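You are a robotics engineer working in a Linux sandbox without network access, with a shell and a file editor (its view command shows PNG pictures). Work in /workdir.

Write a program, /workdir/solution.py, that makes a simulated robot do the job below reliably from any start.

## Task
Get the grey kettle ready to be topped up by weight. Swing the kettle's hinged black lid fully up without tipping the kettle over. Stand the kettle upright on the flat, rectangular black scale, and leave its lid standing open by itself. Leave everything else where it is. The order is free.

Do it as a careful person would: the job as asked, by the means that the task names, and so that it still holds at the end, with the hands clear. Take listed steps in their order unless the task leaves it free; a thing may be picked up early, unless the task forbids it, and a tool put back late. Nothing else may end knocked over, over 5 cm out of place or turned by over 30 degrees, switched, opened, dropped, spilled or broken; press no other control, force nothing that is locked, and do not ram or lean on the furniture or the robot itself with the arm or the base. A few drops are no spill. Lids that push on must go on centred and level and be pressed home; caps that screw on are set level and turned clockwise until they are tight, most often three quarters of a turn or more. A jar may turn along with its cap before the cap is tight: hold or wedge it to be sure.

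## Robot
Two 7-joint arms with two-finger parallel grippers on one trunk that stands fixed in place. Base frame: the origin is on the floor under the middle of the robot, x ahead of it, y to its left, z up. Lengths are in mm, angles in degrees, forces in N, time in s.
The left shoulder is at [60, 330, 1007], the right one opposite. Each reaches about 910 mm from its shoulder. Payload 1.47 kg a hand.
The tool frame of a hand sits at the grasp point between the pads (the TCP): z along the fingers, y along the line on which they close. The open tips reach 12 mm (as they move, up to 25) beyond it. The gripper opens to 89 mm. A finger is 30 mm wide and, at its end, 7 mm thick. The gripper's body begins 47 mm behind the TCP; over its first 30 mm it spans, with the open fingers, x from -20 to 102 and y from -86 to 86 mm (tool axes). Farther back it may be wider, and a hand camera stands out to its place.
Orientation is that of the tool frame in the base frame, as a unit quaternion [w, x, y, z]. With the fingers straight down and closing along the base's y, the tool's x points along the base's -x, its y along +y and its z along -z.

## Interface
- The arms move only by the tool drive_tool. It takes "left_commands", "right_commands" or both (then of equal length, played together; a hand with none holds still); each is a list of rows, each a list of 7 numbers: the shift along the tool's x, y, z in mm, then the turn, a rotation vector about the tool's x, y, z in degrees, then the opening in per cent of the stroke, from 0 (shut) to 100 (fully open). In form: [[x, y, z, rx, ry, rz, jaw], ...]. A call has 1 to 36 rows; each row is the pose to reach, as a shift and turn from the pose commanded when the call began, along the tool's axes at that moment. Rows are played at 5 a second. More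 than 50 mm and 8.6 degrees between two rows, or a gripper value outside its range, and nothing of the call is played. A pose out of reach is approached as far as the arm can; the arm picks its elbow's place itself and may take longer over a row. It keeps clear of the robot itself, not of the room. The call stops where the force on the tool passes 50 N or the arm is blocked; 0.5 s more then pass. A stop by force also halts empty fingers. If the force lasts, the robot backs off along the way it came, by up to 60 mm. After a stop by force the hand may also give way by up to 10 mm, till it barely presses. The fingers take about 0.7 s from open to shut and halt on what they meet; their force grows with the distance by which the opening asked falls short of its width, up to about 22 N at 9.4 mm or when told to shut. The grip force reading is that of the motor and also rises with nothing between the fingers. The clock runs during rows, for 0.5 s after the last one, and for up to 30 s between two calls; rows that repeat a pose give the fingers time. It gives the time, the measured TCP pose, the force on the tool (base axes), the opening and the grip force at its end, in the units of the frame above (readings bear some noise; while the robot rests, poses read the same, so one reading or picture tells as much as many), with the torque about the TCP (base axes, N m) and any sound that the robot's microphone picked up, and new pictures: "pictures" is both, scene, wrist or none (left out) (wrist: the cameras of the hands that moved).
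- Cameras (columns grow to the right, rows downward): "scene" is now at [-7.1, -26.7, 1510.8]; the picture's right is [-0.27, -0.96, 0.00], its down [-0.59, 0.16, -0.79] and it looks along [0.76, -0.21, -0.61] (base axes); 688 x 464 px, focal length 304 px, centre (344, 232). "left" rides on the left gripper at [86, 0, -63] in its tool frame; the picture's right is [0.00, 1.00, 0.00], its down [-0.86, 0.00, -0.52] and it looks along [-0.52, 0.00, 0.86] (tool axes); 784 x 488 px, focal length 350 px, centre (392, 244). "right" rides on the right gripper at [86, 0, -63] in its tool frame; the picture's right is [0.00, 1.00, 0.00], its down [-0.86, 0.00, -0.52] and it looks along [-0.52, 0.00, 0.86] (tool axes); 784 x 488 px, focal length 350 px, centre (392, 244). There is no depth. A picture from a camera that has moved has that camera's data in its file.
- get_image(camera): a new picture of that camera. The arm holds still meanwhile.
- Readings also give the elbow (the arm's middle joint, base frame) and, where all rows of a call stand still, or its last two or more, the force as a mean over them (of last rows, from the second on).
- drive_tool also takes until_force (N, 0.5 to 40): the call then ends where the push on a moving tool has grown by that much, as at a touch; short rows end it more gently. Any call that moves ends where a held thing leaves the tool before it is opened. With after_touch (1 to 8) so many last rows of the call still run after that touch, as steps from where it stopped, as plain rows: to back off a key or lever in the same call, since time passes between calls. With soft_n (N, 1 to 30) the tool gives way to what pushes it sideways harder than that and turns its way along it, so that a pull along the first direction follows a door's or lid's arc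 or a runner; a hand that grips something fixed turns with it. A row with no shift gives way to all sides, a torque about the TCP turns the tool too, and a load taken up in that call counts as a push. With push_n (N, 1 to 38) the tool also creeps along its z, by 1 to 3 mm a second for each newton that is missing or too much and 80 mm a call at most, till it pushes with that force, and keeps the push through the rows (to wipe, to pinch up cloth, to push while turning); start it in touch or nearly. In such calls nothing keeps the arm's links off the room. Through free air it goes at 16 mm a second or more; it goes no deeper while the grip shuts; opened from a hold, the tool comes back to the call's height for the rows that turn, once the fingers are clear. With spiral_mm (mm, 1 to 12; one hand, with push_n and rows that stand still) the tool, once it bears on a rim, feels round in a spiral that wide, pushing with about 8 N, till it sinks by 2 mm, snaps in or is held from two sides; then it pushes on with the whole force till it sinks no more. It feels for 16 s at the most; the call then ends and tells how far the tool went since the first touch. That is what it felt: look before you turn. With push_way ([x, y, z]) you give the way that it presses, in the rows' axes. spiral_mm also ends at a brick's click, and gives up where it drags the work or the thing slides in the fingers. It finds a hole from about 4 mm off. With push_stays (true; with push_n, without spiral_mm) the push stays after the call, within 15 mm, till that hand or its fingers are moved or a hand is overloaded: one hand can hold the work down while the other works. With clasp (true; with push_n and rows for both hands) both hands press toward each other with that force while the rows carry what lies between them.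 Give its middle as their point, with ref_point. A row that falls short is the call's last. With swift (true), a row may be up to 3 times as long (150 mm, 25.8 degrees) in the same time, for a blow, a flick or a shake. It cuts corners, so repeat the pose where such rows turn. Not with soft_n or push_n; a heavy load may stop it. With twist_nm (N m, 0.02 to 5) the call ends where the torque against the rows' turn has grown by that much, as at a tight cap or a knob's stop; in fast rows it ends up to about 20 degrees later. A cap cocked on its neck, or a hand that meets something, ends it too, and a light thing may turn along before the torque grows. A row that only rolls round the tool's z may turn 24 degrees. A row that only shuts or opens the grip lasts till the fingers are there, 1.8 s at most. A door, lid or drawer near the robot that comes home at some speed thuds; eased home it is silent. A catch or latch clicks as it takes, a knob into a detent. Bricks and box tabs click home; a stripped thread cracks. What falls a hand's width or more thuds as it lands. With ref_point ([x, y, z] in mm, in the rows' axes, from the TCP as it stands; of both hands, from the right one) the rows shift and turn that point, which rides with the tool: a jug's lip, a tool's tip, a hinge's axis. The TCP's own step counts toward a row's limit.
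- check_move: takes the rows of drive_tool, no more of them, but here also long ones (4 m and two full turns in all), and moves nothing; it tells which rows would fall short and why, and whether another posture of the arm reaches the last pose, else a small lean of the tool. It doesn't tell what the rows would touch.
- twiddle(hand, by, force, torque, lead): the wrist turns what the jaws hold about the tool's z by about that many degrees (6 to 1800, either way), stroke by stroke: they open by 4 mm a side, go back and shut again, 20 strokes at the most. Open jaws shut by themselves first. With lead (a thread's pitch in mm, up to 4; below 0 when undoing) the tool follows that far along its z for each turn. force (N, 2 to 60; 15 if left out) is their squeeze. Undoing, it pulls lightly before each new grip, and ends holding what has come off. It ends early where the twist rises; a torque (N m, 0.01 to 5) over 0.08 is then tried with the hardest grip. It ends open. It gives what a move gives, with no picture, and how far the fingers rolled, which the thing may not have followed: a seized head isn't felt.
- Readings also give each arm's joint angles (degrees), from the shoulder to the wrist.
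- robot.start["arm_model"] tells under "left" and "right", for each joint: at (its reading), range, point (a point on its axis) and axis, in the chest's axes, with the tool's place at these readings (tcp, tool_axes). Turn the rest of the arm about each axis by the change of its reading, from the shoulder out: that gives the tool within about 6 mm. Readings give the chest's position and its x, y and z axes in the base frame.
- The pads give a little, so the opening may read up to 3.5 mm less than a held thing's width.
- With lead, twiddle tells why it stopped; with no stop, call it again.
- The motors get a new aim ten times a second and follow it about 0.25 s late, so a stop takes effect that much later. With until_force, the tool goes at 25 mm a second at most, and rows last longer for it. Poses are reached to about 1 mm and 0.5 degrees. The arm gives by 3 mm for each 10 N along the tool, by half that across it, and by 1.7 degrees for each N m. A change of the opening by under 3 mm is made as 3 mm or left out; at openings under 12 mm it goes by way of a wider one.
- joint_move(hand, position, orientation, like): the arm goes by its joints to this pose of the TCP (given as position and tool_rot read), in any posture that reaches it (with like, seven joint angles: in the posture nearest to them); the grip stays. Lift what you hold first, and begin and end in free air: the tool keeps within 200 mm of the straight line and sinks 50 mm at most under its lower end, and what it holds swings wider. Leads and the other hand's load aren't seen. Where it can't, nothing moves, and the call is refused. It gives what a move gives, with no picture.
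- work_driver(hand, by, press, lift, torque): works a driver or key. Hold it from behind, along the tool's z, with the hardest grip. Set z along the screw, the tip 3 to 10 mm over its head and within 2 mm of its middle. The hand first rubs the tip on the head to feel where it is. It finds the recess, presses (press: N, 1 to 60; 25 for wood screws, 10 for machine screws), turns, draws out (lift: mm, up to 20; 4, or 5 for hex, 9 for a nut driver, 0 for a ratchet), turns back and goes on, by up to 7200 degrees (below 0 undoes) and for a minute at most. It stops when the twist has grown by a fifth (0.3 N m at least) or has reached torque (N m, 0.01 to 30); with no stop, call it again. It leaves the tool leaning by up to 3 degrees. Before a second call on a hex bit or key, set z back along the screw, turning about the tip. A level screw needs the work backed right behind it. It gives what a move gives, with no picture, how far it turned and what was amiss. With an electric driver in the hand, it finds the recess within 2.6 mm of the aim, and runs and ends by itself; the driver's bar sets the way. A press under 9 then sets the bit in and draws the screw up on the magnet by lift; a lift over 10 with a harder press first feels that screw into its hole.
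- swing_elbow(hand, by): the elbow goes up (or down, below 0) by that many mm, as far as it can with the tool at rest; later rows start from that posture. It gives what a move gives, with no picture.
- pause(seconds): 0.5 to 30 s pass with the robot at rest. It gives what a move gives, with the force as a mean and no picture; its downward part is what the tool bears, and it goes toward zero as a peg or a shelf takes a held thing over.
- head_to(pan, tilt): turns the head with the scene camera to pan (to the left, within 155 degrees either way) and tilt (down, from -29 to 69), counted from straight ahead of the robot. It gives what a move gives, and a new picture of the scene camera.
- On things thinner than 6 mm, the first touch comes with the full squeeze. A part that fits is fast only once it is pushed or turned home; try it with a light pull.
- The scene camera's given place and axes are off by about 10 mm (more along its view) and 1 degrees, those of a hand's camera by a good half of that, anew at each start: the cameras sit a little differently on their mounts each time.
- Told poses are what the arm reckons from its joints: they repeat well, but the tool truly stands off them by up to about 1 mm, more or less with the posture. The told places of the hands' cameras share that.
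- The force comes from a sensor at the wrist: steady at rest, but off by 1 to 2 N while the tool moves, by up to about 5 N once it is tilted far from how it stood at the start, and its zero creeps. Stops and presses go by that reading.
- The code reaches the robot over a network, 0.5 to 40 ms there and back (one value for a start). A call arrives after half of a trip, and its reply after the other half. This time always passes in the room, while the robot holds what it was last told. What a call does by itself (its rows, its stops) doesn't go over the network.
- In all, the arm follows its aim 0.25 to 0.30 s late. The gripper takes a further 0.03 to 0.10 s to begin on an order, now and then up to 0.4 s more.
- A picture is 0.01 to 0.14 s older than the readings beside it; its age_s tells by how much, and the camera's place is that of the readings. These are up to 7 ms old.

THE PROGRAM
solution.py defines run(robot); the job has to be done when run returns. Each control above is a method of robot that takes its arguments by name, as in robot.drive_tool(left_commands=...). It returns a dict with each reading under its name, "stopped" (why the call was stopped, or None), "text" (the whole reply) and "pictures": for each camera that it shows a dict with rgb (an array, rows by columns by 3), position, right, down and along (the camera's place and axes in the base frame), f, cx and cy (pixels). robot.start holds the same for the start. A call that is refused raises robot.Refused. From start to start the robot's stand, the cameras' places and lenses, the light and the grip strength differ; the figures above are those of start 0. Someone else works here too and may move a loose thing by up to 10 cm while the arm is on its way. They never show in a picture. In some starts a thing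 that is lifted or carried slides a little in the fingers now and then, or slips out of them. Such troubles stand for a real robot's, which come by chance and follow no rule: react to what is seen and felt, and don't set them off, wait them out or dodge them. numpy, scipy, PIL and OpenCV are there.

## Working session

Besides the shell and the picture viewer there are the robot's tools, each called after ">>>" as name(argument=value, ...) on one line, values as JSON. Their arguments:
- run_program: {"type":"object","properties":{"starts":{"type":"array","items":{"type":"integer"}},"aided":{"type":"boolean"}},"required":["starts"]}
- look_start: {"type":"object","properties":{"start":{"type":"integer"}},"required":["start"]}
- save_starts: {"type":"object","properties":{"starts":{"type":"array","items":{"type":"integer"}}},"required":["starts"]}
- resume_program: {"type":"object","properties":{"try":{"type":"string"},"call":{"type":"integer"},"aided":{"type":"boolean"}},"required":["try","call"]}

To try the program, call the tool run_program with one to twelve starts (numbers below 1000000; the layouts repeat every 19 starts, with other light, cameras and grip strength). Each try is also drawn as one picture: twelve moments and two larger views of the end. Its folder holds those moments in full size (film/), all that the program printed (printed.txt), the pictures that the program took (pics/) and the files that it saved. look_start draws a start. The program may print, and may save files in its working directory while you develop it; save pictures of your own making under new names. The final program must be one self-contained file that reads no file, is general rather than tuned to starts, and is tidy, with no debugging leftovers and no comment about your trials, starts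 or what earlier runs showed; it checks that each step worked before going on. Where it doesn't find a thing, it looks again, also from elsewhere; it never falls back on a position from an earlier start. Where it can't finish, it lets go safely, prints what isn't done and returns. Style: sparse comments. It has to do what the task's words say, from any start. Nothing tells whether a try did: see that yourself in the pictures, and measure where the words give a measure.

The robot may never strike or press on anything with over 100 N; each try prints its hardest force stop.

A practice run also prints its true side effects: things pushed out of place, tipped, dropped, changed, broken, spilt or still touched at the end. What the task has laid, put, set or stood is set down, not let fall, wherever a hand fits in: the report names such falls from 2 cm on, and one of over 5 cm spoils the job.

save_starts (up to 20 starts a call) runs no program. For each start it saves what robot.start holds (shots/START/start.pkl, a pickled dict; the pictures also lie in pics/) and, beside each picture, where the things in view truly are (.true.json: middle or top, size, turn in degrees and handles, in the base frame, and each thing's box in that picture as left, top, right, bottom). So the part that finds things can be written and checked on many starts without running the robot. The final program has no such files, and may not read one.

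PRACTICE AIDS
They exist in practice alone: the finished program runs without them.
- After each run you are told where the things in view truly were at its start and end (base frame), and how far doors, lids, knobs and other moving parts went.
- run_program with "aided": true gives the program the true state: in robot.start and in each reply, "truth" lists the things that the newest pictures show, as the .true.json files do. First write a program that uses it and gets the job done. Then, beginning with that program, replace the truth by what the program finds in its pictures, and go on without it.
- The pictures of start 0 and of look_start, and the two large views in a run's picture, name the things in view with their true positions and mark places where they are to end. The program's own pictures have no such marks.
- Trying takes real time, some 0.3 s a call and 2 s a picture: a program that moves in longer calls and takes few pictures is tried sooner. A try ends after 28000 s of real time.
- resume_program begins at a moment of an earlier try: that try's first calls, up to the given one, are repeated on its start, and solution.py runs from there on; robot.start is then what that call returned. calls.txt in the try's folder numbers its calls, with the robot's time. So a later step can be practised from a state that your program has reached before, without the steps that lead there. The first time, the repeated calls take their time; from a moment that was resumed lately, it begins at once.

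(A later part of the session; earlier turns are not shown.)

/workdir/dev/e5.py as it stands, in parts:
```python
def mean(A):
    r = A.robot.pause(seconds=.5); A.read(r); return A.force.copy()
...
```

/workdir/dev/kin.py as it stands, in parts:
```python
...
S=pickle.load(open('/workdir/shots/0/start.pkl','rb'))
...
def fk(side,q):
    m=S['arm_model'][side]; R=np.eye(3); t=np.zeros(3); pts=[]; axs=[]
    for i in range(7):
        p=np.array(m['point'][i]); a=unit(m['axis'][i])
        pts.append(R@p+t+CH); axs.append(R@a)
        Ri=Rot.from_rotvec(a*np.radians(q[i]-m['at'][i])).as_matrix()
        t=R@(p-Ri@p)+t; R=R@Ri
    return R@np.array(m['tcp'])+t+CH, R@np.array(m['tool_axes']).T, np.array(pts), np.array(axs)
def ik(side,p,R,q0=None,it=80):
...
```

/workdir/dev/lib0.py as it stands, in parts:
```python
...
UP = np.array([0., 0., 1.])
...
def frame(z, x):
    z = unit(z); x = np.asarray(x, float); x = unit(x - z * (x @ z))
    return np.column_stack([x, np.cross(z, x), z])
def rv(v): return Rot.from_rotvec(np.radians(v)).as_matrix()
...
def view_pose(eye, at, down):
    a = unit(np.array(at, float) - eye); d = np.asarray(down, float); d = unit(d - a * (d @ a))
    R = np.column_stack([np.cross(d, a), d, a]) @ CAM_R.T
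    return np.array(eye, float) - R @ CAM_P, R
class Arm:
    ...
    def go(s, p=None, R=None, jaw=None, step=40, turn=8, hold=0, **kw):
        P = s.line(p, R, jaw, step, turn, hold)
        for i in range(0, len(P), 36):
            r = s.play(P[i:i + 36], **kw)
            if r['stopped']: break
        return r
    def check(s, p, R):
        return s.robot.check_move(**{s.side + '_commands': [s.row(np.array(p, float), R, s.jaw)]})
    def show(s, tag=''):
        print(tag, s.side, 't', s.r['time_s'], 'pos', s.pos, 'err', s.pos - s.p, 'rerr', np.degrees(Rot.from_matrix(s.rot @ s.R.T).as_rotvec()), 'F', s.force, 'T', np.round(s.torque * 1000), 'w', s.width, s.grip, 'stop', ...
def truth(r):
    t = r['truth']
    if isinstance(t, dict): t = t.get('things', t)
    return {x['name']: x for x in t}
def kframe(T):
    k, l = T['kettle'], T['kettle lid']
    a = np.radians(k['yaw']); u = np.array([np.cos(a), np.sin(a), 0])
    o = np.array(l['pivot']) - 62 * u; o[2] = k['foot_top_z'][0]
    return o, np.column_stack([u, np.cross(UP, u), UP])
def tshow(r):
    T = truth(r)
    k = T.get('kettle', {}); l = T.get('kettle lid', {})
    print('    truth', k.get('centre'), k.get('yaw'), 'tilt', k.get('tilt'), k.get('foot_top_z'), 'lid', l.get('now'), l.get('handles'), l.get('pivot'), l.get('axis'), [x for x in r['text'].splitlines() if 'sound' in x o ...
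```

View /workdir/pics/z.png

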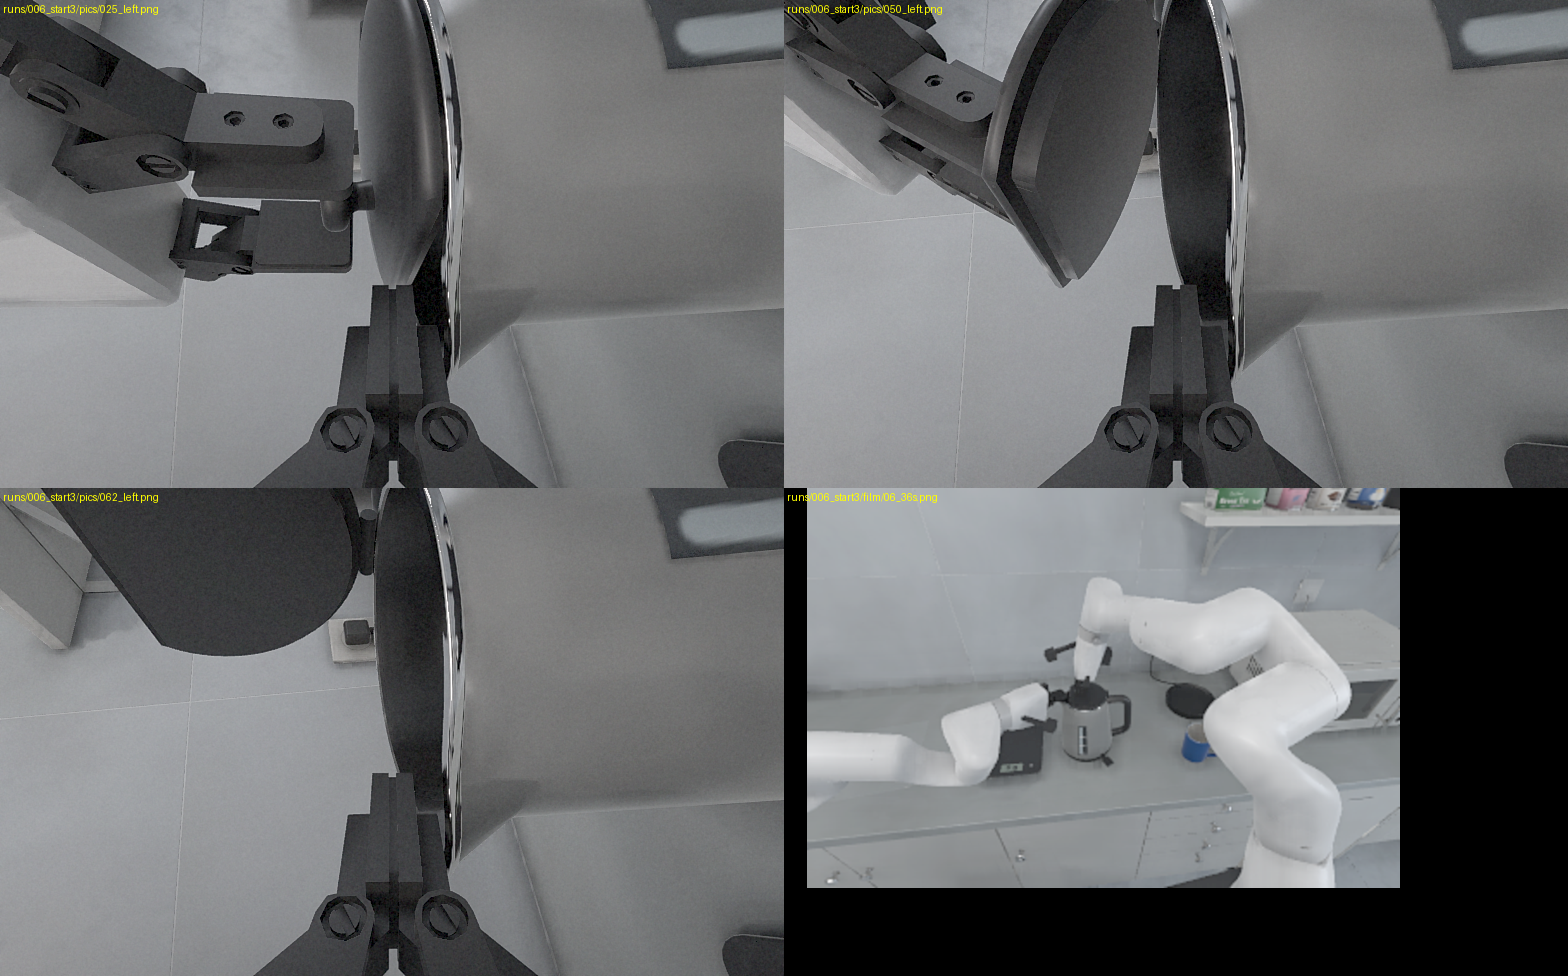

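```bash
cd /workdir; cat > dev/e6.py <<'E'
def run(robot):
    T = truth(robot.start)
    L, A = Arm(robot, 'left'), Arm(robot, 'right')
    o, K = kframe(T)
    p, R = view_pose([330, 20, 960], o + [0, -80, 120], [0, 0, 1])
    L.go([350, 250, 1200]); L.go(p + [0, 60, 0], R)
    A.go([400, -250, 1150], K @ frame([0, 0, -1], [1, 0, 0]), jaw=55)
    for al, c, w0, w, pit, az in ((45, [124, 0, 120], 85, 56, 12, 10), (45, [124, 0, 128], 80, 52, 12, 10), (35, [124, 0, 112], 100, 70, 12, 10), (55, [124, 0, 135], 75, 40, 12, 10), (0, [88, 0, 182], 60, 0, 12, 10)):
        r = robot.get_image(camera='scene'); o, K = kframe(truth(r))
        a = np.radians(al)
        R = K @ rv([0, 0, az]) @ rv([-pit, 0, 0]) @ frame([0, 1, 0], [np.cos(a), 0, np.sin(a)])
        g = o + K @ np.array(c) + 0 * R[:, 2]
        print('grasp', al, c, w, A.check(g, R)['text'])
        A.go(g - R[:, 2] * 90, R, jaw=w0); A.go(g, hold=1, step=20, until_force=6); A.show('at'); print(A.joints)
        A.go(jaw=w / .888, hold=3); A.show('shut'); tshow(robot.get_image(camera='left'))
        for h in (10, 25, 45):
            A.go(g + UP * h, step=8, hold=3); A.show(h); tshow(robot.get_image(camera='left'))
        robot.get_image(camera='right')
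        A.go(g - 10 * UP, step=4, until_force=8); A.show('down')
        A.go(jaw=w0, hold=3); A.go(g)
        A.go(g - R[:, 2] * 90)
E
cat dev/lib0.py dev/e6.py > solution.py
```

```text
(no output)
```

>>> run_program(starts=[1], aided=true)

```text
start 1: the program crashed; ended at 12 s after 11 calls; force stops 0; side effects: none; picture: runs/007_start1/film.png
truly, at the start (base frame, mm): kettle lid middle [576.0, -69.0, 972.0], turned to -0.0 degrees (shut 0.0, open 82.0); kettle middle [574.0, -97.0, 871.0], turned -94.0 degrees; kitchen scale pan top [609.0, 153.0, 791.0], turned -94.0 degrees; kitchen scale tare button middle [502.0, 105.0, 792.0], slid to -0.0 (shut 0.0, open 2.0)
truly, at the end (base frame, mm): kettle lid middle [576.0, -69.0, 972.0], turned to -0.0 degrees (shut 0.0, open 82.0); kettle middle [574.0, -97.0, 871.0], turned -94.0 degrees; kitchen scale pan top [609.0, 153.0, 791.0], turned -94.0 degrees; kitchen scale tare button middle [502.0, 105.0, 792.0], slid to -0.0 (shut 0.0, open 2.0); kettle switch middle [476.0, -114.0, 795.0], turned to -0.0 degrees (shut 0.0, open 14.0); kitchen scale middle [591.0, 154.0, 782.0], turned -94.0 degrees; mug middle [462.0, -398.0, 820.0], turned -129.0 degrees
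truly, parts that move: kettle lid turns from 0 (shut) to 82 (open) degrees: -0 at the start, -0 to -0 on the way, -0 at the end; kitchen scale tare button slides from 0 (shut) to 2 (open) mm: -0 at the start, -0 to -0 on the way, -0 at the end; kettle switch turns from 0 (shut) to 14 (open) degrees: -0 at the start, -0 to -0 on the way, -0 at the end
grasp 45 [124, 0, 120] 56 right hand would fall short: row 1 (row 1: the arm would meet the robot's body; short by 313.0 mm and 92.0 degrees; another posture of the arm reaches the last pose)
  !! None ["right hand out of reach, approached as far as the arm can: row 1 (row 1: the arm would meet the robot's body; short by 21.0 mm and 8.0 degrees)"]
  !! None ["right hand out of reach, approached as far as the arm can: row 1 (row 1: the arm would meet the robot's body; short by 18.0 mm and 0.0 degrees)"]
at right t 9.3 pos [ 400.9 -249.9 1148.5] err [0. 0. 0.] rerr [0. 0. 0.] F [ 0.   0.  -0.1] T [ 0.  0. 10.] w 76.0 0.0 stop None 
[155.2, -87.5, -21.4, 97.4, -65.6, 156.3, -175.5]
shut right t 10.9 pos [ 401.  -249.9 1148.5] err [0.1 0.  0. ] rerr [0. 0. 0.] F [ 0.   0.  -0.1] T [-10.  10.   0.] w 56.0 0.1 stop None 
    truth [574.0, -97.0, 871.0] -94.0 tilt 0 [773.0, 969.0] lid -0.0 [[577.0, -53.0, 995.0]] [572.0, -127.0, 972.0] [1.0, -0.07, 0.0] []
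  !! None ["right hand out of reach, approached as far as the arm can: row 1 (row 1: the arm would meet the robot's body; short by 8.0 mm and 0.0 degrees)"]
Traceback (most recent call last):
  File "solution.py", line 83, in run
    A.go(g + UP * h, step=8, hold=3); A.show(h); tshow(robot.get_image(camera='left'))
    ~~~~^^^^^^^^^^^^^^^^^^^^^^^^^^^^
  File "solution.py", line 47, in go
    r = s.play(P[i:i + 36], **kw)
  File "solution.py", line 34, in play
    r = s.robot.drive_tool(**{s.side + '_commands': [s.row(*q) for q in poses]}, **kw)
Refused: row 1 steps farther than a row can; nothing moved
```

```bash
cd /workdir; sed -e 's/ lid -0.0.*//' -e 's/rerr/r/' runs/007_start1/printed.txt | grep -v '!!' | cut -c1-145
```

```text
grasp 45 [124, 0, 120] 56 right hand would fall short: row 1 (row 1: the arm would meet the robot's body; short by 313.0 mm and 92.0 degrees; ano
at right t 9.3 pos [ 400.9 -249.9 1148.5] err [0. 0. 0.] r [0. 0. 0.] F [ 0.   0.  -0.1] T [ 0.  0. 10.] w 76.0 0.0 stop None 
[155.2, -87.5, -21.4, 97.4, -65.6, 156.3, -175.5]
shut right t 10.9 pos [ 401.  -249.9 1148.5] err [0.1 0.  0. ] r [0. 0. 0.] F [ 0.   0.  -0.1] T [-10.  10.   0.] w 56.0 0.1 stop None 
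    truth [574.0, -97.0, 871.0] -94.0 tilt 0 [773.0, 969.0]
Traceback (most recent call last):
  File "solution.py", line 83, in run
    A.go(g + UP * h, step=8, hold=3); A.show(h); tshow(robot.get_image(camera='left'))
    ~~~~^^^^^^^^^^^^^^^^^^^^^^^^^^^^
  File "solution.py", line 47, in go
    r = s.play(P[i:i + 36], **kw)
  File "solution.py", line 34, in play
    r = s.robot.drive_tool(**{s.side + '_commands': [s.row(*q) for q in poses]}, **kw)
Refused: row 1 steps farther than a row can; nothing moved
```

```bash
cd /workdir; sed -i "s/    A.go(\[400, -250, 1150\], K @ frame(\[0, 0, -1\], \[1, 0, 0\]), jaw=55)/    A.go([450, -220, 1150], K @ frame([0, 0, -1], [-1, 0, 0])); A.go([500, -280, 1080], K @ frame([-1, 1, -.5], [0, 0, 1])); print(A.joints)/" dev/e6.py; cat dev/lib0.py dev/e6.py > solution.py
```

```text
(no output)
```

>>> run_program(starts=[1], aided=true)

```text
start 1: the program ran to its end; ended at 108 s after 89 calls; force stops 0; side effects: mug was pushed out of place; picture: runs/008_start1/film.png
truly, at the start (base frame, mm): kettle lid middle [576.0, -69.0, 972.0], turned to -0.0 degrees (shut 0.0, open 82.0); kettle middle [574.0, -97.0, 871.0], turned -94.0 degrees; kitchen scale pan top [609.0, 153.0, 791.0], turned -94.0 degrees; kitchen scale tare button middle [502.0, 105.0, 792.0], slid to -0.0 (shut 0.0, open 2.0)
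truly, at the end (base frame, mm): kettle lid middle [614.0, -106.0, 972.0], turned to -0.0 degrees (shut 0.0, open 82.0); kettle middle [634.0, -126.0, 871.0], turned -43.0 degrees; kitchen scale pan top [609.0, 153.0, 791.0], turned -94.0 degrees; kettle switch middle [585.0, -212.0, 795.0], turned to 0.0 degrees (shut 0.0, open 14.0); mug middle [537.0, -331.0, 820.0], turned -132.0 degrees; kitchen scale middle [591.0, 154.0, 782.0], turned -94.0 degrees; kettle base plug middle [893.0, -378.0, 943.0], turned -94.0 degrees; kettle base middle [694.0, -468.0, 784.0], turned -114.0 degrees; kettle base cord middle [852.0, -399.0, 812.0]; mug middle [470.0, -569.0, 820.0], turned -154.0 degrees; top cutlery unit drawer middle [547.0, -468.0, 654.0], slid to 0.0 (shut 0.0, open 437.0)
truly, parts that move: kettle lid turns from 0 (shut) to 82 (open) degrees: -0 at the start, -0 to -0 on the way, -0 at the end; kitchen scale tare button slides from 0 (shut) to 2 (open) mm: -0 at the start, -0 to -0 on the way, -0 at the end; kettle switch turns from 0 (shut) to 14 (open) degrees: -0 at the start, -0 to -0 on the way, 0 at the end; top cutlery unit drawer slides from 0 (shut) to 437 (open) mm: 0 at the start, 0 to 0 on the way, 0 at the end; second cutlery unit drawer slides from 0 (shut) to 437 (open) mm: 0 at the start, 0 to 0 on the way, 0 at the end
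   952.3] err [-0.2 -0.3 -0.7] rerr [0. 0. 0.] F [-0.2  0.3  0. ] T [-20. -10. -50.] w 40.0 0.0 stop None 
    truth [627.0, -121.0, 871.0] -45.0 tilt 0 [773.0, 969.0] lid -0.0 [[596.0, -90.0, 995.0]] [649.0, -142.0, 972.0] [0.7, 0.71, 0.0] []
  !! stopped in row 14 (right hand): the arm was blocked (forearm on something outside); the commanded pose is now the measured one []
down right t 84.6 pos [ 653.1 -206.6  904.9] err [0. 0. 0.] rerr [0. 0. 0.] F [-0.2  0.5  0.3] T [-70.  30. -70.] w 40.0 0.1 stop stopped in row 14 (right hand): the arm was blocked (forearm on something outside); the commanded pose is now the measured one 
grasp 0 [88, 0, 182] 0 every row is in reach
at right t 94.5 pos [ 668.  -160.4  955.8] err [ 0.6 -0.   0.8] rerr [-0.  -0.1 -0. ] F [ 0.   0.3 -0.1] T [-10.   0. -10.] w 52.8 0.0 stop None 
[138.5, -54.4, -136.0, 102.3, -94.2, -38.9, 119.5]
shut right t 96.2 pos [ 667.4 -159.9  954.8] err [ 0.   0.5 -0.2] rerr [0.1 0.3 0. ] F [-0.6  0.8 -5.1] T [ 80. 190. -20.] w 26.8 22.0 stop None 
    truth [629.0, -121.0, 873.0] -43.0 tilt 1 [773.0, 973.0] lid -0.0 [[595.0, -89.0, 996.0]] [649.0, -140.0, 974.0] [0.69, 0.73, 0.0] []
10 right t 97.8 pos [ 668.4 -160.3  964. ] err [ 1.   0.1 -1. ] rerr [-0.7 -0.5  0.1] F [-0.3  0.  -7.9] T [-350. -280.  -60.] w 26.4 21.9 stop None 
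    truth [634.0, -125.0, 879.0] -43.0 tilt 4 [772.0, 985.0] lid -0.0 [[594.0, -89.0, 999.0]] [649.0, -141.0, 982.0] [0.68, 0.73, 0.01] []
25 right t 99.3 pos [ 668.  -160.1  980.6] err [0.6 0.3 0.6] rerr [-0.2 -0.2  0. ] F [-0.1  0.6 -8.8] T [-390. -340.  -50.] w 26.4 21.3 stop None 
    truth [633.0, -124.0, 896.0] -43.0 tilt 4 [789.0, 1002.0] lid -0.0 [[593.0, -89.0, 1016.0]] [649.0, -141.0, 998.0] [0.68, 0.73, 0.01] []
45 right t 101.1 pos [ 668.4 -160.1 1000.5] err [1.  0.3 0.5] rerr [-0.2 -0.2  0. ] F [-0.3  0.3 -9.1] T [-340. -370.  -60.] w 26.4 21.6 stop None 
    truth [634.0, -124.0, 915.0] -43.0 tilt 4 [809.0, 1022.0] lid -0.0 [[594.0, -89.0, 1036.0]] [650.0, -140.0, 1018.0] [0.68, 0.73, 0.01] []
  !! stopped in row 13 (right hand): the force on the tool changed by as much as was asked; the commanded pose now lies on the row's line, as far along as the tool got []
down right t 104.3 pos [ 668.1 -160.1  958.4] err [0. 0. 0.] rerr [0. 0. 0.] F [ 0.   1.2 -7.7] T [-200. -160.  -40.] w 26.0 21.9 stop stopped in row 13 (right hand): the force on the tool changed by as much as was asked; the commanded pose now lies on the row's line, as far along as the tool got
```

```bash
cd /workdir; sed -e 's/ lid -0.0.*//' -e 's/rerr/r/' runs/008_start1/printed.txt | grep -v '!! stopped' | cut -c1-145
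```

```text
[54.8, -57.5, -53.5, 157.8, 22.8, 4.9, -69.7]
grasp 45 [124, 0, 120] 56 every row is in reach
at right t 18.0 pos [ 567.6 -189.4  892.6] err [-0.1 -0.6 -0.4] r [-0.2  0.   0.1] F [-0.3  0.2  0.6] T [-20.  80. -10.] w 76.0 0.0 stop None 
[163.7, -47.0, -136.8, 144.8, 14.9, -87.4, 15.9]
shut right t 20.1 pos [ 568.6 -190.9  892.3] err [ 0.9 -2.1 -0.7] r [-1.3 -0.1 -0. ] F [-0.8 -1.8 -2.7] T [-760.  -60.  -40.] w 54.9 13.6 stop No
    truth [570.0, -97.0, 875.0] -89.0 tilt 7 [763.0, 988.0]
10 right t 21.1 pos [ 567.8 -189.9  895.2] err [0. 0. 0.] r [0. 0. 0.] F [-0.8  0.2  0.3] T [-420. -120.   50.] w 57.2 3.3 stop stopped in row 2 
    truth [567.0, -97.0, 874.0] -88.0 tilt 5 [766.0, 983.0]
25 right t 22.9 pos [ 567.4 -189.9  916. ] err [-0.3 -1.1 -2. ] r [ 0.5  0.3 -0.1] F [-0.3  0.2 -8.7] T [-940.    0.  -20.] w 57.6 3.3 stop None 
    truth [567.0, -97.0, 896.0] -88.0 tilt 5 [786.0, 1005.0]
45 right t 24.6 pos [ 567.4 -190.3  936.7] err [-0.3 -1.5 -1.3] r [ 0.9  0.4 -0.2] F [-0.5  0.4 -8.7] T [-950.   20.  -50.] w 57.6 3.3 stop None 
    truth [568.0, -97.0, 917.0] -89.0 tilt 6 [806.0, 1027.0]
down right t 27.9 pos [ 567.3 -189.4  894.1] err [0. 0. 0.] r [0. 0. 0.] F [-0.3  0.3 -7.9] T [-910.   80.  -20.] w 58.0 4.3 stop stopped in row 
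grasp 45 [124, 0, 128] 52 every row is in reach
at right t 36.8 pos [ 570.3 -189.3  901.7] err [-0.  -0.5  0.7] r [-0.5  0.1  0.1] F [-0.4 -1.2  0.6] T [-100.   60.  -70.] w 71.2 0.8 stop None 
[154.8, -44.7, -134.6, 148.1, 3.3, -80.7, 14.0]
shut right t 38.5 pos [ 569.7 -187.4  900.6] err [-0.6  1.4 -0.4] r [-0.1  0.2  0.2] F [-1.3  2.6  0.2] T [-190.   90.   10.] w 53.2 2.1 stop Non
    truth [571.0, -98.0, 872.0] -74.0 tilt 1 [772.0, 971.0]
10 right t 39.9 pos [ 570.2 -189.   910.1] err [0. 0. 0.] r [0. 0. 0.] F [-0.4  0.5 -1.9] T [-80. 110. -30.] w 52.0 0.0 stop stopped in row 3 (ri
    truth [574.0, -103.0, 871.0] -74.0 tilt 0 [773.0, 969.0]
25 right t 41.5 pos [ 570.  -188.6  924.2] err [-0.3  0.2 -1.8] r [-0.1  0.3  0. ] F [-0.5  0.9 -5.5] T [-190.  240.   10.] w 51.6 0.1 stop None 
    truth [576.0, -109.0, 878.0] -73.0 tilt 4 [772.0, 985.0]
45 right t 43.2 pos [ 570.3 -188.7  944.3] err [-0.   0.1 -1.7] r [-0.1  0.2 -0. ] F [-0.4  0.2 -5.3] T [-190.  150.  -40.] w 51.6 0.1 stop None 
    truth [579.0, -121.0, 890.0] -72.0 tilt 12 [770.0, 1010.0]
down right t 46.6 pos [ 571.5 -189.7  893.1] err [ 1.2 -0.9  2.1] r [ 0.5 -0.4 -0.1] F [-0.2 -2.3  2.5] T [  70.   20. -120.] w 52.0 0.0 stop Non
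grasp 35 [124, 0, 112] 70 every row is in reach
at right t 55.5 pos [ 611.8 -202.4  884.4] err [-0.3 -0.8 -0.6] r [ 0.1 -0.2 -0.1] F [-0.4 -1.7 -0.2] T [-130.   30.  -70.] w 88.8 0.1 stop None 
[143.8, -49.8, -137.8, 140.6, -21.7, -65.7, 25.1]
shut right t 58.2 pos [ 611.7 -200.9  884.5] err [-0.4  0.7 -0.5] r [-0.2  0.1  0. ] F [-1.7  2.3 -1.7] T [-290.   20.  -30.] w 70.9 1.1 stop Non
    truth [587.0, -114.0, 873.0] -62.0 tilt 4 [768.0, 979.0]
10 right t 59.7 pos [ 611.6 -201.4  894.3] err [-0.5  0.2 -0.7] r [0.  0.1 0. ] F [-0.8  1.2 -0.3] T [-120.   20.  -20.] w 69.9 0.0 stop None 
    truth [593.0, -116.0, 871.0] -64.0 tilt 0 [773.0, 969.0]
25 right t 61.3 pos [ 612.1 -201.3  908.4] err [ 0.   0.3 -1.6] r [-0.3  0.4 -0.1] F [-0.4  0.9 -5.8] T [-260.  140.  -60.] w 69.2 0.0 stop None 
    truth [597.0, -121.0, 876.0] -63.0 tilt 3 [772.0, 979.0]
45 right t 63.0 pos [ 611.6 -201.7  928.2] err [-0.5 -0.1 -1.8] r [-0.1  0.2 -0.2] F [-0.3  0.7 -5.3] T [-160.   90. -100.] w 69.5 0.1 stop None 
    truth [601.0, -130.0, 886.0] -63.0 tilt 9 [770.0, 1001.0]
down right t 66.4 pos [ 612.9 -202.6  876.1] err [ 0.8 -1.   1.1] r [ 0.4 -0.2 -0.2] F [ 0.7 -2.3  2.2] T [100.  40. -50.] w 69.9 0.6 stop None 
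grasp 55 [124, 0, 135] 40 every row is in reach
at right t 74.1 pos [ 627.  -229.7  921.6] err [0. 0. 0.] r [0. 0. 0.] F [0.1 0.7 0.4] T [-60.  40. -60.] w 66.8 0.1 stop stopped in row 4 (right
[133.5, -44.4, -141.0, 132.3, -53.4, -51.3, 26.5]
shut right t 75.8 pos [ 627.  -230.4  921.3] err [ 0.  -0.7 -0.3] r [0. 0. 0.] F [-0.4  0.4  0.4] T [-50.  20. -70.] w 40.0 0.1 stop None 
    truth [611.0, -124.0, 871.0] -60.0 tilt 0 [773.0, 969.0]
10 right t 78.0 pos [ 654.8 -208.2  921.4] err [ 1.7 -3.5  3.4] r [-0.3 -0.6 -0.2] F [-1.4  0.2  0. ] T [-30. -10. -80.] w 40.0 0.3 stop None 
    truth [626.0, -121.0, 871.0] -46.0 tilt 0 [773.0, 969.0]
25 right t 79.6 pos [ 653.4 -205.6  932.4] err [ 0.3 -0.9 -0.6] r [0. 0. 0.] F [-0.4  0.3  0.1] T [-30.  10. -80.] w 40.0 0.1 stop None 
    truth [627.0, -121.0, 871.0] -45.0 tilt 0 [773.0, 969.0]
45 right t 81.3 pos [ 652.9 -205.   952.3] err [-0.2 -0.3 -0.7] r [0. 0. 0.] F [-0.2  0.3  0. ] T [-20. -10. -50.] w 40.0 0.0 stop None 
    truth [627.0, -121.0, 871.0] -45.0 tilt 0 [773.0, 969.0]
down right t 84.6 pos [ 653.1 -206.6  904.9] err [0. 0. 0.] r [0. 0. 0.] F [-0.2  0.5  0.3] T [-70.  30. -70.] w 40.0 0.1 stop stopped in row 14 
grasp 0 [88, 0, 182] 0 every row is in reach
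at right t 94.5 pos [ 668.  -160.4  955.8] err [ 0.6 -0.   0.8] r [-0.  -0.1 -0. ] F [ 0.   0.3 -0.1] T [-10.   0. -10.] w 52.8 0.0 stop None 
[138.5, -54.4, -136.0, 102.3, -94.2, -38.9, 119.5]
shut right t 96.2 pos [ 667.4 -159.9  954.8] err [ 0.   0.5 -0.2] r [0.1 0.3 0. ] F [-0.6  0.8 -5.1] T [ 80. 190. -20.] w 26.8 22.0 stop None 
    truth [629.0, -121.0, 873.0] -43.0 tilt 1 [773.0, 973.0]
10 right t 97.8 pos [ 668.4 -160.3  964. ] err [ 1.   0.1 -1. ] r [-0.7 -0.5  0.1] F [-0.3  0.  -7.9] T [-350. -280.  -60.] w 26.4 21.9 stop None
    truth [634.0, -125.0, 879.0] -43.0 tilt 4 [772.0, 985.0]
25 right t 99.3 pos [ 668.  -160.1  980.6] err [0.6 0.3 0.6] r [-0.2 -0.2  0. ] F [-0.1  0.6 -8.8] T [-390. -340.  -50.] w 26.4 21.3 stop None 
    truth [633.0, -124.0, 896.0] -43.0 tilt 4 [789.0, 1002.0]
45 right t 101.1 pos [ 668.4 -160.1 1000.5] err [1.  0.3 0.5] r [-0.2 -0.2  0. ] F [-0.3  0.3 -9.1] T [-340. -370.  -60.] w 26.4 21.6 stop None 
    truth [634.0, -124.0, 915.0] -43.0 tilt 4 [809.0, 1022.0]
down right t 104.3 pos [ 668.1 -160.1  958.4] err [0. 0. 0.] r [0. 0. 0.] F [ 0.   1.2 -7.7] T [-200. -160.  -40.] w 26.0 21.9 stop stopped in ro
```

```bash
cd /workdir/dev; cat > k2.py <<'E'
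from kin import *
for q in ([163.7, -47.0, -136.8, 144.8, 14.9, -87.4, 15.9],[138.5, -54.4, -136.0, 102.3, -94.2, -38.9, 119.5]):
    p,R,pts,ax=fk('right',q); print(p,'elbow',pts[3],'wrist',pts[5],'flange',pts[6])
rng=np.random.default_rng(0)
def fam(side,p,R):
    out=[]
    rg=np.array(S['arm_model'][side]['range'])
    for t in range(150):
        q0=rng.uniform(rg[:,0],rg[:,1])*.8
        q,e,er=ik(side,np.array(p,float),R,q0)
        if e<.5 and er<.3:
            pts=fk(side,q)[2]; m=np.minimum(q-rg[:,0],rg[:,1]-q).min()
            if m>12 and pts[3][2]>1020 and q[1]<0: out.append((q,pts[3],pts[5],m))
    out.sort(key=lambda o:(o[0][5]>0,o[1][1]))
    for o in out[::max(1,len(out)//12)]: print('  ',o[0].round(),'el',o[1].round(),'wr',o[2].round(),round(o[3]))
K=rv([0,0,-90])
def tool(az,pit,roll): return K@rv([0,0,az])@rv([-pit,0,0])@rv([0,roll,0])@frame([0,1,0],[0,0,1])
for p,R in (([480,-110,1060],tool(0,15,0)),([600,-90,1000],tool(0,12,0)),([610,-190,955],tool(10,10,90)),([640,50,980],tool(10,10,90))):
    print(p); fam('right',p,R)
E
python3 k2.py
```

```text
[ 567.9 -189.7  892.9] elbow [ 300.9 -363.  1178.7] wrist [ 310.3 -179.8  879.3] flange [ 422.2 -205.   924.2]
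[ 668.1 -160.9  956.3] elbow [ 279.1 -475.1 1146.8] wrist [ 552.5 -391.4  943. ] flange [ 584.  -280.9  987.4]
[480, -110, 1060]
   [136.  -1. -78. 145.  71. -61. -34.] el [  92. -289. 1300.] wr [ 225.  -67. 1063.] 34
   [ 80.  -0. -23. 145.  71. -60. -34.] el [  88. -287. 1300.] wr [ 225.  -67. 1063.] 35
   [ 53.  -0.   4. 145.  71. -60. -34.] el [  87. -287. 1300.] wr [ 225.  -68. 1063.] 35
   [-12.  -1.  70. 146.  71. -59. -34.] el [  84. -285. 1300.] wr [ 225.  -68. 1063.] 35
   [-32. -23.  85. 148.  73. -40. -23.] el [  -4. -228. 1279.] wr [ 224.  -80. 1056.] 33
   [-34. -48.  80. 155.  50. -19.   9.] el [ -87. -171. 1211.] wr [ 222. -122. 1051.] 26
   [-34. -54.  73. 159.  20. -16.  37.] el [-102. -161. 1191.] wr [ 226. -156. 1065.] 22
   [-34. -56.  71. 160.  10. -16.  46.] el [-104. -159. 1187.] wr [ 228. -165. 1073.] 21
   [-36. -59.  66. 159. -12. -16.  64.] el [-106. -152. 1178.] wr [ 233. -178. 1092.] 22
   [-39. -63.  61. 157. -42. -18.  91.] el [-104. -136. 1163.] wr [ 242. -186. 1125.] 24
   [ 119.  -68.  -60.  155. -128.   95.  100.] el [ 228. -536. 1142.] wr [ 245. -185. 1137.] 26
   [  87.  -35.  -40.  151. -114.   62.  117.] el [  86. -467. 1270.] wr [ 251. -178. 1157.] 30
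   [  61.  -27.  -19.  150. -110.   49.  122.] el [  32. -416. 1291.] wr [ 252. -174. 1163.] 31
   [  32.  -25.    6.  149. -108.   38.  127.] el [  -9. -367. 1294.] wr [ 253. -171. 1168.] 32
   [ -22.  -41.   49.  145. -109.    9.  143.] el [ -78. -232. 1252.] wr [ 257. -156. 1183.] 32
   [-41. -88.  81. 147. 107.  20. -27.] el [-125.  -98. 1028.] wr [ 224.  -76. 1058.] 28
[600, -90, 1000]
   [-90. -35. 126. 134.  45. -43.   5.] el [ 101. -136. 1229.] wr [343. -96. 977.] 47
   [-89. -35. 126. 134.  45. -43.   5.] el [ 101. -135. 1229.] wr [343. -96. 977.] 47
   [-82. -42. 115. 136.  39. -38.  17.] el [  77. -112. 1208.] wr [ 344. -112.  980.] 45
   [-81. -43. 114. 137.  38. -37.  19.] el [  74. -109. 1206.] wr [ 344. -114.  981.] 44
   [-80. -45. 112. 137.  35. -36.  23.] el [  68. -103. 1199.] wr [ 344. -119.  983.] 44
   [-79. -46. 111. 137.  34. -36.  24.] el [  67. -102. 1198.] wr [ 344. -120.  983.] 44
   [-77. -49. 107. 138.  29. -34.  31.] el [  58.  -92. 1186.] wr [ 345. -129.  988.] 43
   [-77. -50. 107. 138.  29. -34.  32.] el [  57.  -92. 1185.] wr [ 345. -130.  988.] 43
   [-74. -60.  97. 140.   9. -31.  56.] el [  38.  -69. 1148.] wr [ 350. -153. 1010.] 41
   [-73. -70.  89. 140. -13. -31.  81.] el [  31.  -52. 1110.] wr [ 356. -165. 1040.] 41
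   [-75. -83.  80. 137. -36. -36. 111.] el [  37.  -36. 1050.] wr [ 364. -161. 1077.] 33
   [-76. -85.  79. 137. -37. -37. 113.] el [  38.  -36. 1045.] wr [ 365. -160. 1080.] 31
   [ 132.  -82.  -84.  139. -158.   91.   93.] el [ 292. -511. 1055.] wr [ 359. -166. 1055.] 17
   [ 132.  -80.  -84.  139. -157.   90.   94.] el [ 290. -510. 1064.] wr [ 360. -166. 1056.] 18
   [ 130.  -42.  -89.  136. -139.   71.  120.] el [ 224. -446. 1227.] wr [ 366. -156. 1088.] 36
   [ 136.  -14. -100.  133. -131.   53.  136.] el [ 155. -350. 1288.] wr [ 370. -142. 1105.] 39
   [-69. -80.  93. 121. 147.  10. -66.] el [   4.  -42. 1058.] wr [ 352.  -21. 1021.] 28
   [-68. -81.  93. 122. 145.  11. -62.] el [   2.  -41. 1049.] wr [ 351.  -23. 1017.] 30
[610, -190, 955]
   [ 137.  -68. -103.  141.   11.  -80.   24.] el [ 296. -482. 1107.] wr [ 353. -165.  967.] 15
   [ 140.  -57. -110.  141.   12.  -78.   36.] el [ 288. -456. 1151.] wr [ 352. -173.  954.] 17
   [ 142.  -52. -114.  141.   12.  -77.   42.] el [ 283. -440. 1171.] wr [ 352. -178.  948.] 18
   [ 143.  -51. -115.  142.   12.  -77.   44.] el [ 281. -436. 1175.] wr [ 352. -180.  946.] 18
   [ 146.  -46. -119.  142.   12.  -76.   49.] el [ 276. -419. 1191.] wr [ 352. -185.  941.] 19
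   [ 146.  -46. -120.  142.   12.  -76.   49.] el [ 276. -419. 1192.] wr [ 352. -185.  941.] 19
   [-146.  -27.  162.  144.    7.  -69.   97.] el [ 217. -242. 1244.] wr [ 359. -244.  924.] 13
   [-126.  -33.  139.  144.    5.  -68.  110.] el [ 200. -194. 1232.] wr [ 363. -260.  928.] 27
   [-118.  -37.  131.  144.    3.  -68.  117.] el [ 192. -170. 1221.] wr [ 365. -268.  931.] 27
[640, 50, 980]
   [-150.  -45. -155.  102.   45.  -64.   51.] el [ 257. -192. 1183.] wr [382.  53. 964.] 20
   [-107.  -45.  148.  108.   49.  -43.   83.] el [ 155. -109. 1182.] wr [386.  14. 949.] 27
   [-102.  -47.  141.  110.   48.  -40.   89.] el [ 141.  -98. 1175.] wr [387.   7. 948.] 34
   [-97. -50. 135. 111.  46. -37.  95.] el [ 129.  -89. 1167.] wr [389.  -1. 948.] 40
   [-89. -57. 122. 114.  37. -32. 113.] el [ 101.  -68. 1143.] wr [394. -24. 954.] 53
   [-89. -58. 120. 114.  35. -31. 115.] el [  99.  -67. 1140.] wr [395. -26. 955.] 55
   [-88. -59. 119. 115.  34. -31. 117.] el [  97.  -65. 1137.] wr [395. -28. 956.] 56
   [-86. -61. 116. 115.  30. -30. 124.] el [  90.  -60. 1129.] wr [397. -36. 961.] 51
   [-85. -63. 112. 116.  24. -28. 132.] el [  84.  -56. 1120.] wr [400. -44. 967.] 43
   [-83. -69. 105. 118.  11. -27. 149.] el [  74.  -48. 1100.] wr [405. -57. 984.] 26
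   [-81. -73. 100. 118.   1. -27. 162.] el [  69.  -43. 1085.] wr [ 409.  -64. 1000.] 13
   [ -95.  -36.  125.  105. -130.   23. -103.] el [ 118. -138. 1227.] wr [ 416.   -7. 1096.] 45
   [ -90.  -40.  119.  104. -131.   20.  -98.] el [ 108. -122. 1214.] wr [ 415.    0. 1097.] 44
   [ -82.  -61.  103.   97. -148.    5.  -61.] el [  76.  -64. 1140.] wr [ 406.   46. 1088.] 27
   [ -82.  -62.  102.   97. -151.    5.  -56.] el [  75.  -61. 1133.] wr [ 404.   52. 1085.] 24
```

View /workdir/runs/008_start1/film.png

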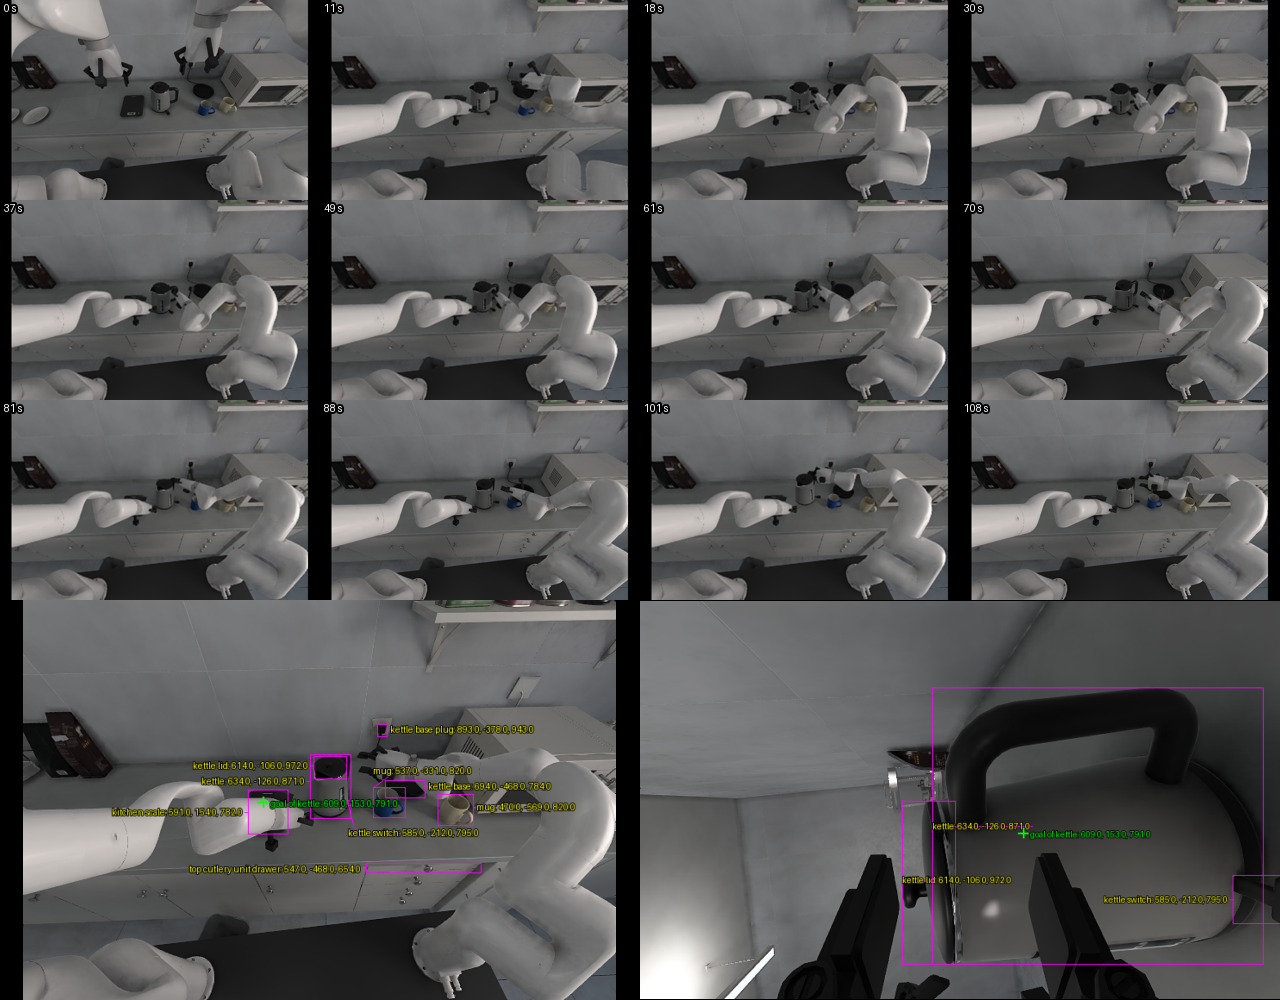

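```bash
cd /workdir/dev; cat > k3.py <<'E'
from kin import *
def ikn(side,p,R,q0,it=60,gain=.3):
    m=S['arm_model'][side]; q=np.array(q0,float); rg=np.array(m['range']); mid=rg.mean(1); half=(rg[:,1]-rg[:,0])/2
    for k in range(it):
        pp,RR,pts,axs=fk(side,q)
        e=np.r_[(p-pp)/300,Rot.from_matrix(R@RR.T).as_rotvec()]
        J=np.vstack([np.cross(axs,pp-pts).T/300,axs.T]); Ji=J.T@np.linalg.inv(J@J.T+1e-3*np.eye(6))
        s=(q-mid)/half; g=-s**5
        d=Ji@e+((np.eye(7)-Ji@J)@g*gain if k<it-10 else 0); d*=min(1,.2/max(1e-9,np.abs(d).max()))
        q=np.clip(q+np.degrees(d),rg[:,0],rg[:,1])
    return q,np.linalg.norm(e[:3])*300,np.degrees(np.linalg.norm(e[3:]))
K=rv([0,0,-90])
def tool(az,pit,roll): return K@rv([0,0,az])@rv([-pit,0,0])@rv([0,roll,0])@frame([0,1,0],[0,0,1])
if __name__=='__main__':
  rng=np.random.default_rng(0)
  for side in ('left','right'):
    rg=np.array(S['arm_model'][side]['range'])
    for p in ([576,-150,955],[490,-150,965],[410,-150,975],[640,-235,955],[730,-290,955],[620,-100,955],[603,75,975],[653,115,975],[540,115,985],[470,170,985]):
        R=tool(5,10,90); best={}
        for t in range(25):
            q,e,er=ikn(side,np.array(p,float),R,rng.uniform(rg[:,0],rg[:,1])*.7)
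            pts=fk(side,q)[2]; m=np.minimum(q-rg[:,0],rg[:,1]-q).min()
            if e<1 and er<.5 and pts[3][2]>1020:
                k=q[5]>0
                if k not in best or m>best[k][3]: best[k]=(q,pts[3],pts[5],m)
        for k in sorted(best):
            o=best[k]; print(side,p,o[0].round(),'el',o[1].round(),'wr',o[2].round(),round(o[3]))
E
time python3 k3.py
```

```text
left [576, -150, 955] [-103.  -75.  145.   45.  123.  -55. -160.] el [ 156.   51. 1043.] wr [ 335. -243.  972.] 15
left [576, -150, 955] [ 78.  39. -27.  95. -89.  51.  42.] el [ 128.  119. 1206.] wr [ 338. -114. 1048.] 79
left [490, -150, 965] [  80.   59.  -14.   71.  100.  -66. -143.] el [ 120.   59. 1114.] wr [ 245. -232.  963.] 29
left [490, -150, 965] [ 91.  31. -29. 106. -86.  59.  43.] el [  84.  139. 1234.] wr [ 252. -115. 1059.] 75
left [410, -150, 975] [ -76.  -61.  139.   78.  125.  -59. -148.] el [  25.   55. 1115.] wr [ 166. -236.  978.] 27
left [410, -150, 975] [ 66.  23.  12. 112. -92.  80.  44.] el [ 117.  177. 1256.] wr [ 172. -116. 1070.] 69
left [640, -235, 955] [  52.   59.   11.   59. -101.   65.   25.] el [ 225.  107. 1115.] wr [ 397. -187. 1029.] 59
left [620, -100, 955] [  66.   62.  -15.   66.   92.  -56. -142.] el [ 185.   76. 1097.] wr [ 375. -182.  952.] 33
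left [620, -100, 955] [ 69.  35. -23.  98. -99.  49.  46.] el [ 155.  142. 1217.] wr [ 383.  -68. 1052.] 76
left [603, 75, 975] [106.  67. -75. 135.  33. -24. -46.] el [  32.   52. 1109.] wr [347. 105. 964.] 46
left [603, 75, 975] [ -73.  -43.   99.  123. -119.   19.   81.] el [  48.  118. 1215.] wr [ 373.   67. 1092.] 56
left [653, 115, 975] [ 79.  46. -50. 125.  46. -42. -81.] el [ 144.  108. 1187.] wr [397. 105. 944.] 53
left [653, 115, 975] [  61.   16.  -35.  123. -130.   41.   65.] el [ 146.  236. 1276.] wr [ 420.  127. 1086.] 45
left [540, 115, 985] [102.  37. -57. 143.  58. -47. -85.] el [  60.  125. 1223.] wr [284. 100. 953.] 38
left [540, 115, 985] [ 128.   40.  -97.  138. -123.   21.   83.] el [ -12.  152. 1234.] wr [ 310.  105. 1102.] 43
left [470, 170, 985] [ 67.  14. -16. 158.  58. -72. -95.] el [ 120.  227. 1280.] wr [215. 141. 953.] 23
left [470, 170, 985] [ -19.  -35.   54.  157. -123.   30.   74.] el [ -63.  243. 1264.] wr [ 239.  171. 1100.] 24
right [576, -150, 955] [ 42.  26. -11. 145.  28. -70.  90.] el [ 196. -220. 1248.] wr [ 321. -172.  923.] 25
right [576, -150, 955] [ 116.  -10.  -91.  144. -151.   51. -115.] el [ 129. -351. 1296.] wr [ 349. -202. 1066.] 24
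right [490, -150, 965] [ 67.  19. -25. 160.  37. -73.  95.] el [ 136. -210. 1268.] wr [ 235. -178.  933.] 21
right [490, -150, 965] [ 142.   41. -107.  153. -151.   27.  -72.] el [ -53. -179. 1237.] wr [ 258. -146. 1079.] 24
right [410, -150, 975] [113.  17. -53. 171.  54. -70.  99.] el [  53. -209. 1279.] wr [ 156. -184.  944.] 10
right [410, -150, 975] [  29.  -34.   15.  170. -126.   43. -118.] el [ -54. -379. 1278.] wr [ 183. -206. 1084.] 11
right [640, -235, 955] [-117.  -46.  121.  140.    1.  -65.  128.] el [ 205. -148. 1192.] wr [ 392. -304.  939.] 30
right [640, -235, 955] [ 115.  -25. -103.  136. -168.   46. -122.] el [ 163. -433. 1266.] wr [ 413. -295. 1061.] 7
right [730, -290, 955] [-30.  44.  42. 122.   2. -58.  61.] el [ 279. -417. 1189.] wr [ 473. -275.  932.] 37
right [730, -290, 955] [ 74.  66. -80. 119. 169.  44. -18.] el [ 186.  -84. 1117.] wr [ 486. -239. 1021.] 6
right [620, -100, 955] [ 63.  35. -30. 133.  32. -58.  97.] el [ 179. -158. 1219.] wr [ 366. -131.  924.] 37
right [620, -100, 955] [  31.   10.   -2.  131. -146.   45. -110.] el [ 150. -278. 1286.] wr [ 393. -147. 1068.] 29
right [603, 75, 975] [ 93.  57. -50. 104.  75. -32.  77.] el [  85.  -64. 1138.] wr [347.  70. 945.] 61
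right [603, 75, 975] [  86.   31.  -47.  109. -113.   33. -120.] el [ 110. -151. 1239.] wr [ 376.   17. 1083.] 55
right [653, 115, 975] [ 80.  64. -43.  75.  96. -31.  49.] el [ 145.  -60. 1099.] wr [397. 143. 961.] 54
right [653, 115, 975] [  77.   41.  -43.   93. -105.   28. -127.] el [ 144. -121. 1201.] wr [ 425.   50. 1078.] 48
right [540, 115, 985] [-74. -63. 122.  96. 108. -28.  51.] el [  30.  -54. 1114.] wr [284. 140. 970.] 53
right [540, 115, 985] [ -64.  -55.  100.  112.  -83.   12. -125.] el [  -0.  -87. 1168.] wr [ 313.   51. 1089.] 50
right [470, 170, 985] [-74. -63. 128.  83. 123. -40.  34.] el [  23.  -54. 1112.] wr [215. 211. 986.] 47
right [470, 170, 985] [ -59.  -45.  111.  111.  -76.   30. -137.] el [ -11. -116. 1201.] wr [ 242.   94. 1079.] 38
real	0m11.798s
user	0m11.880s
sys	0m0.077s
```

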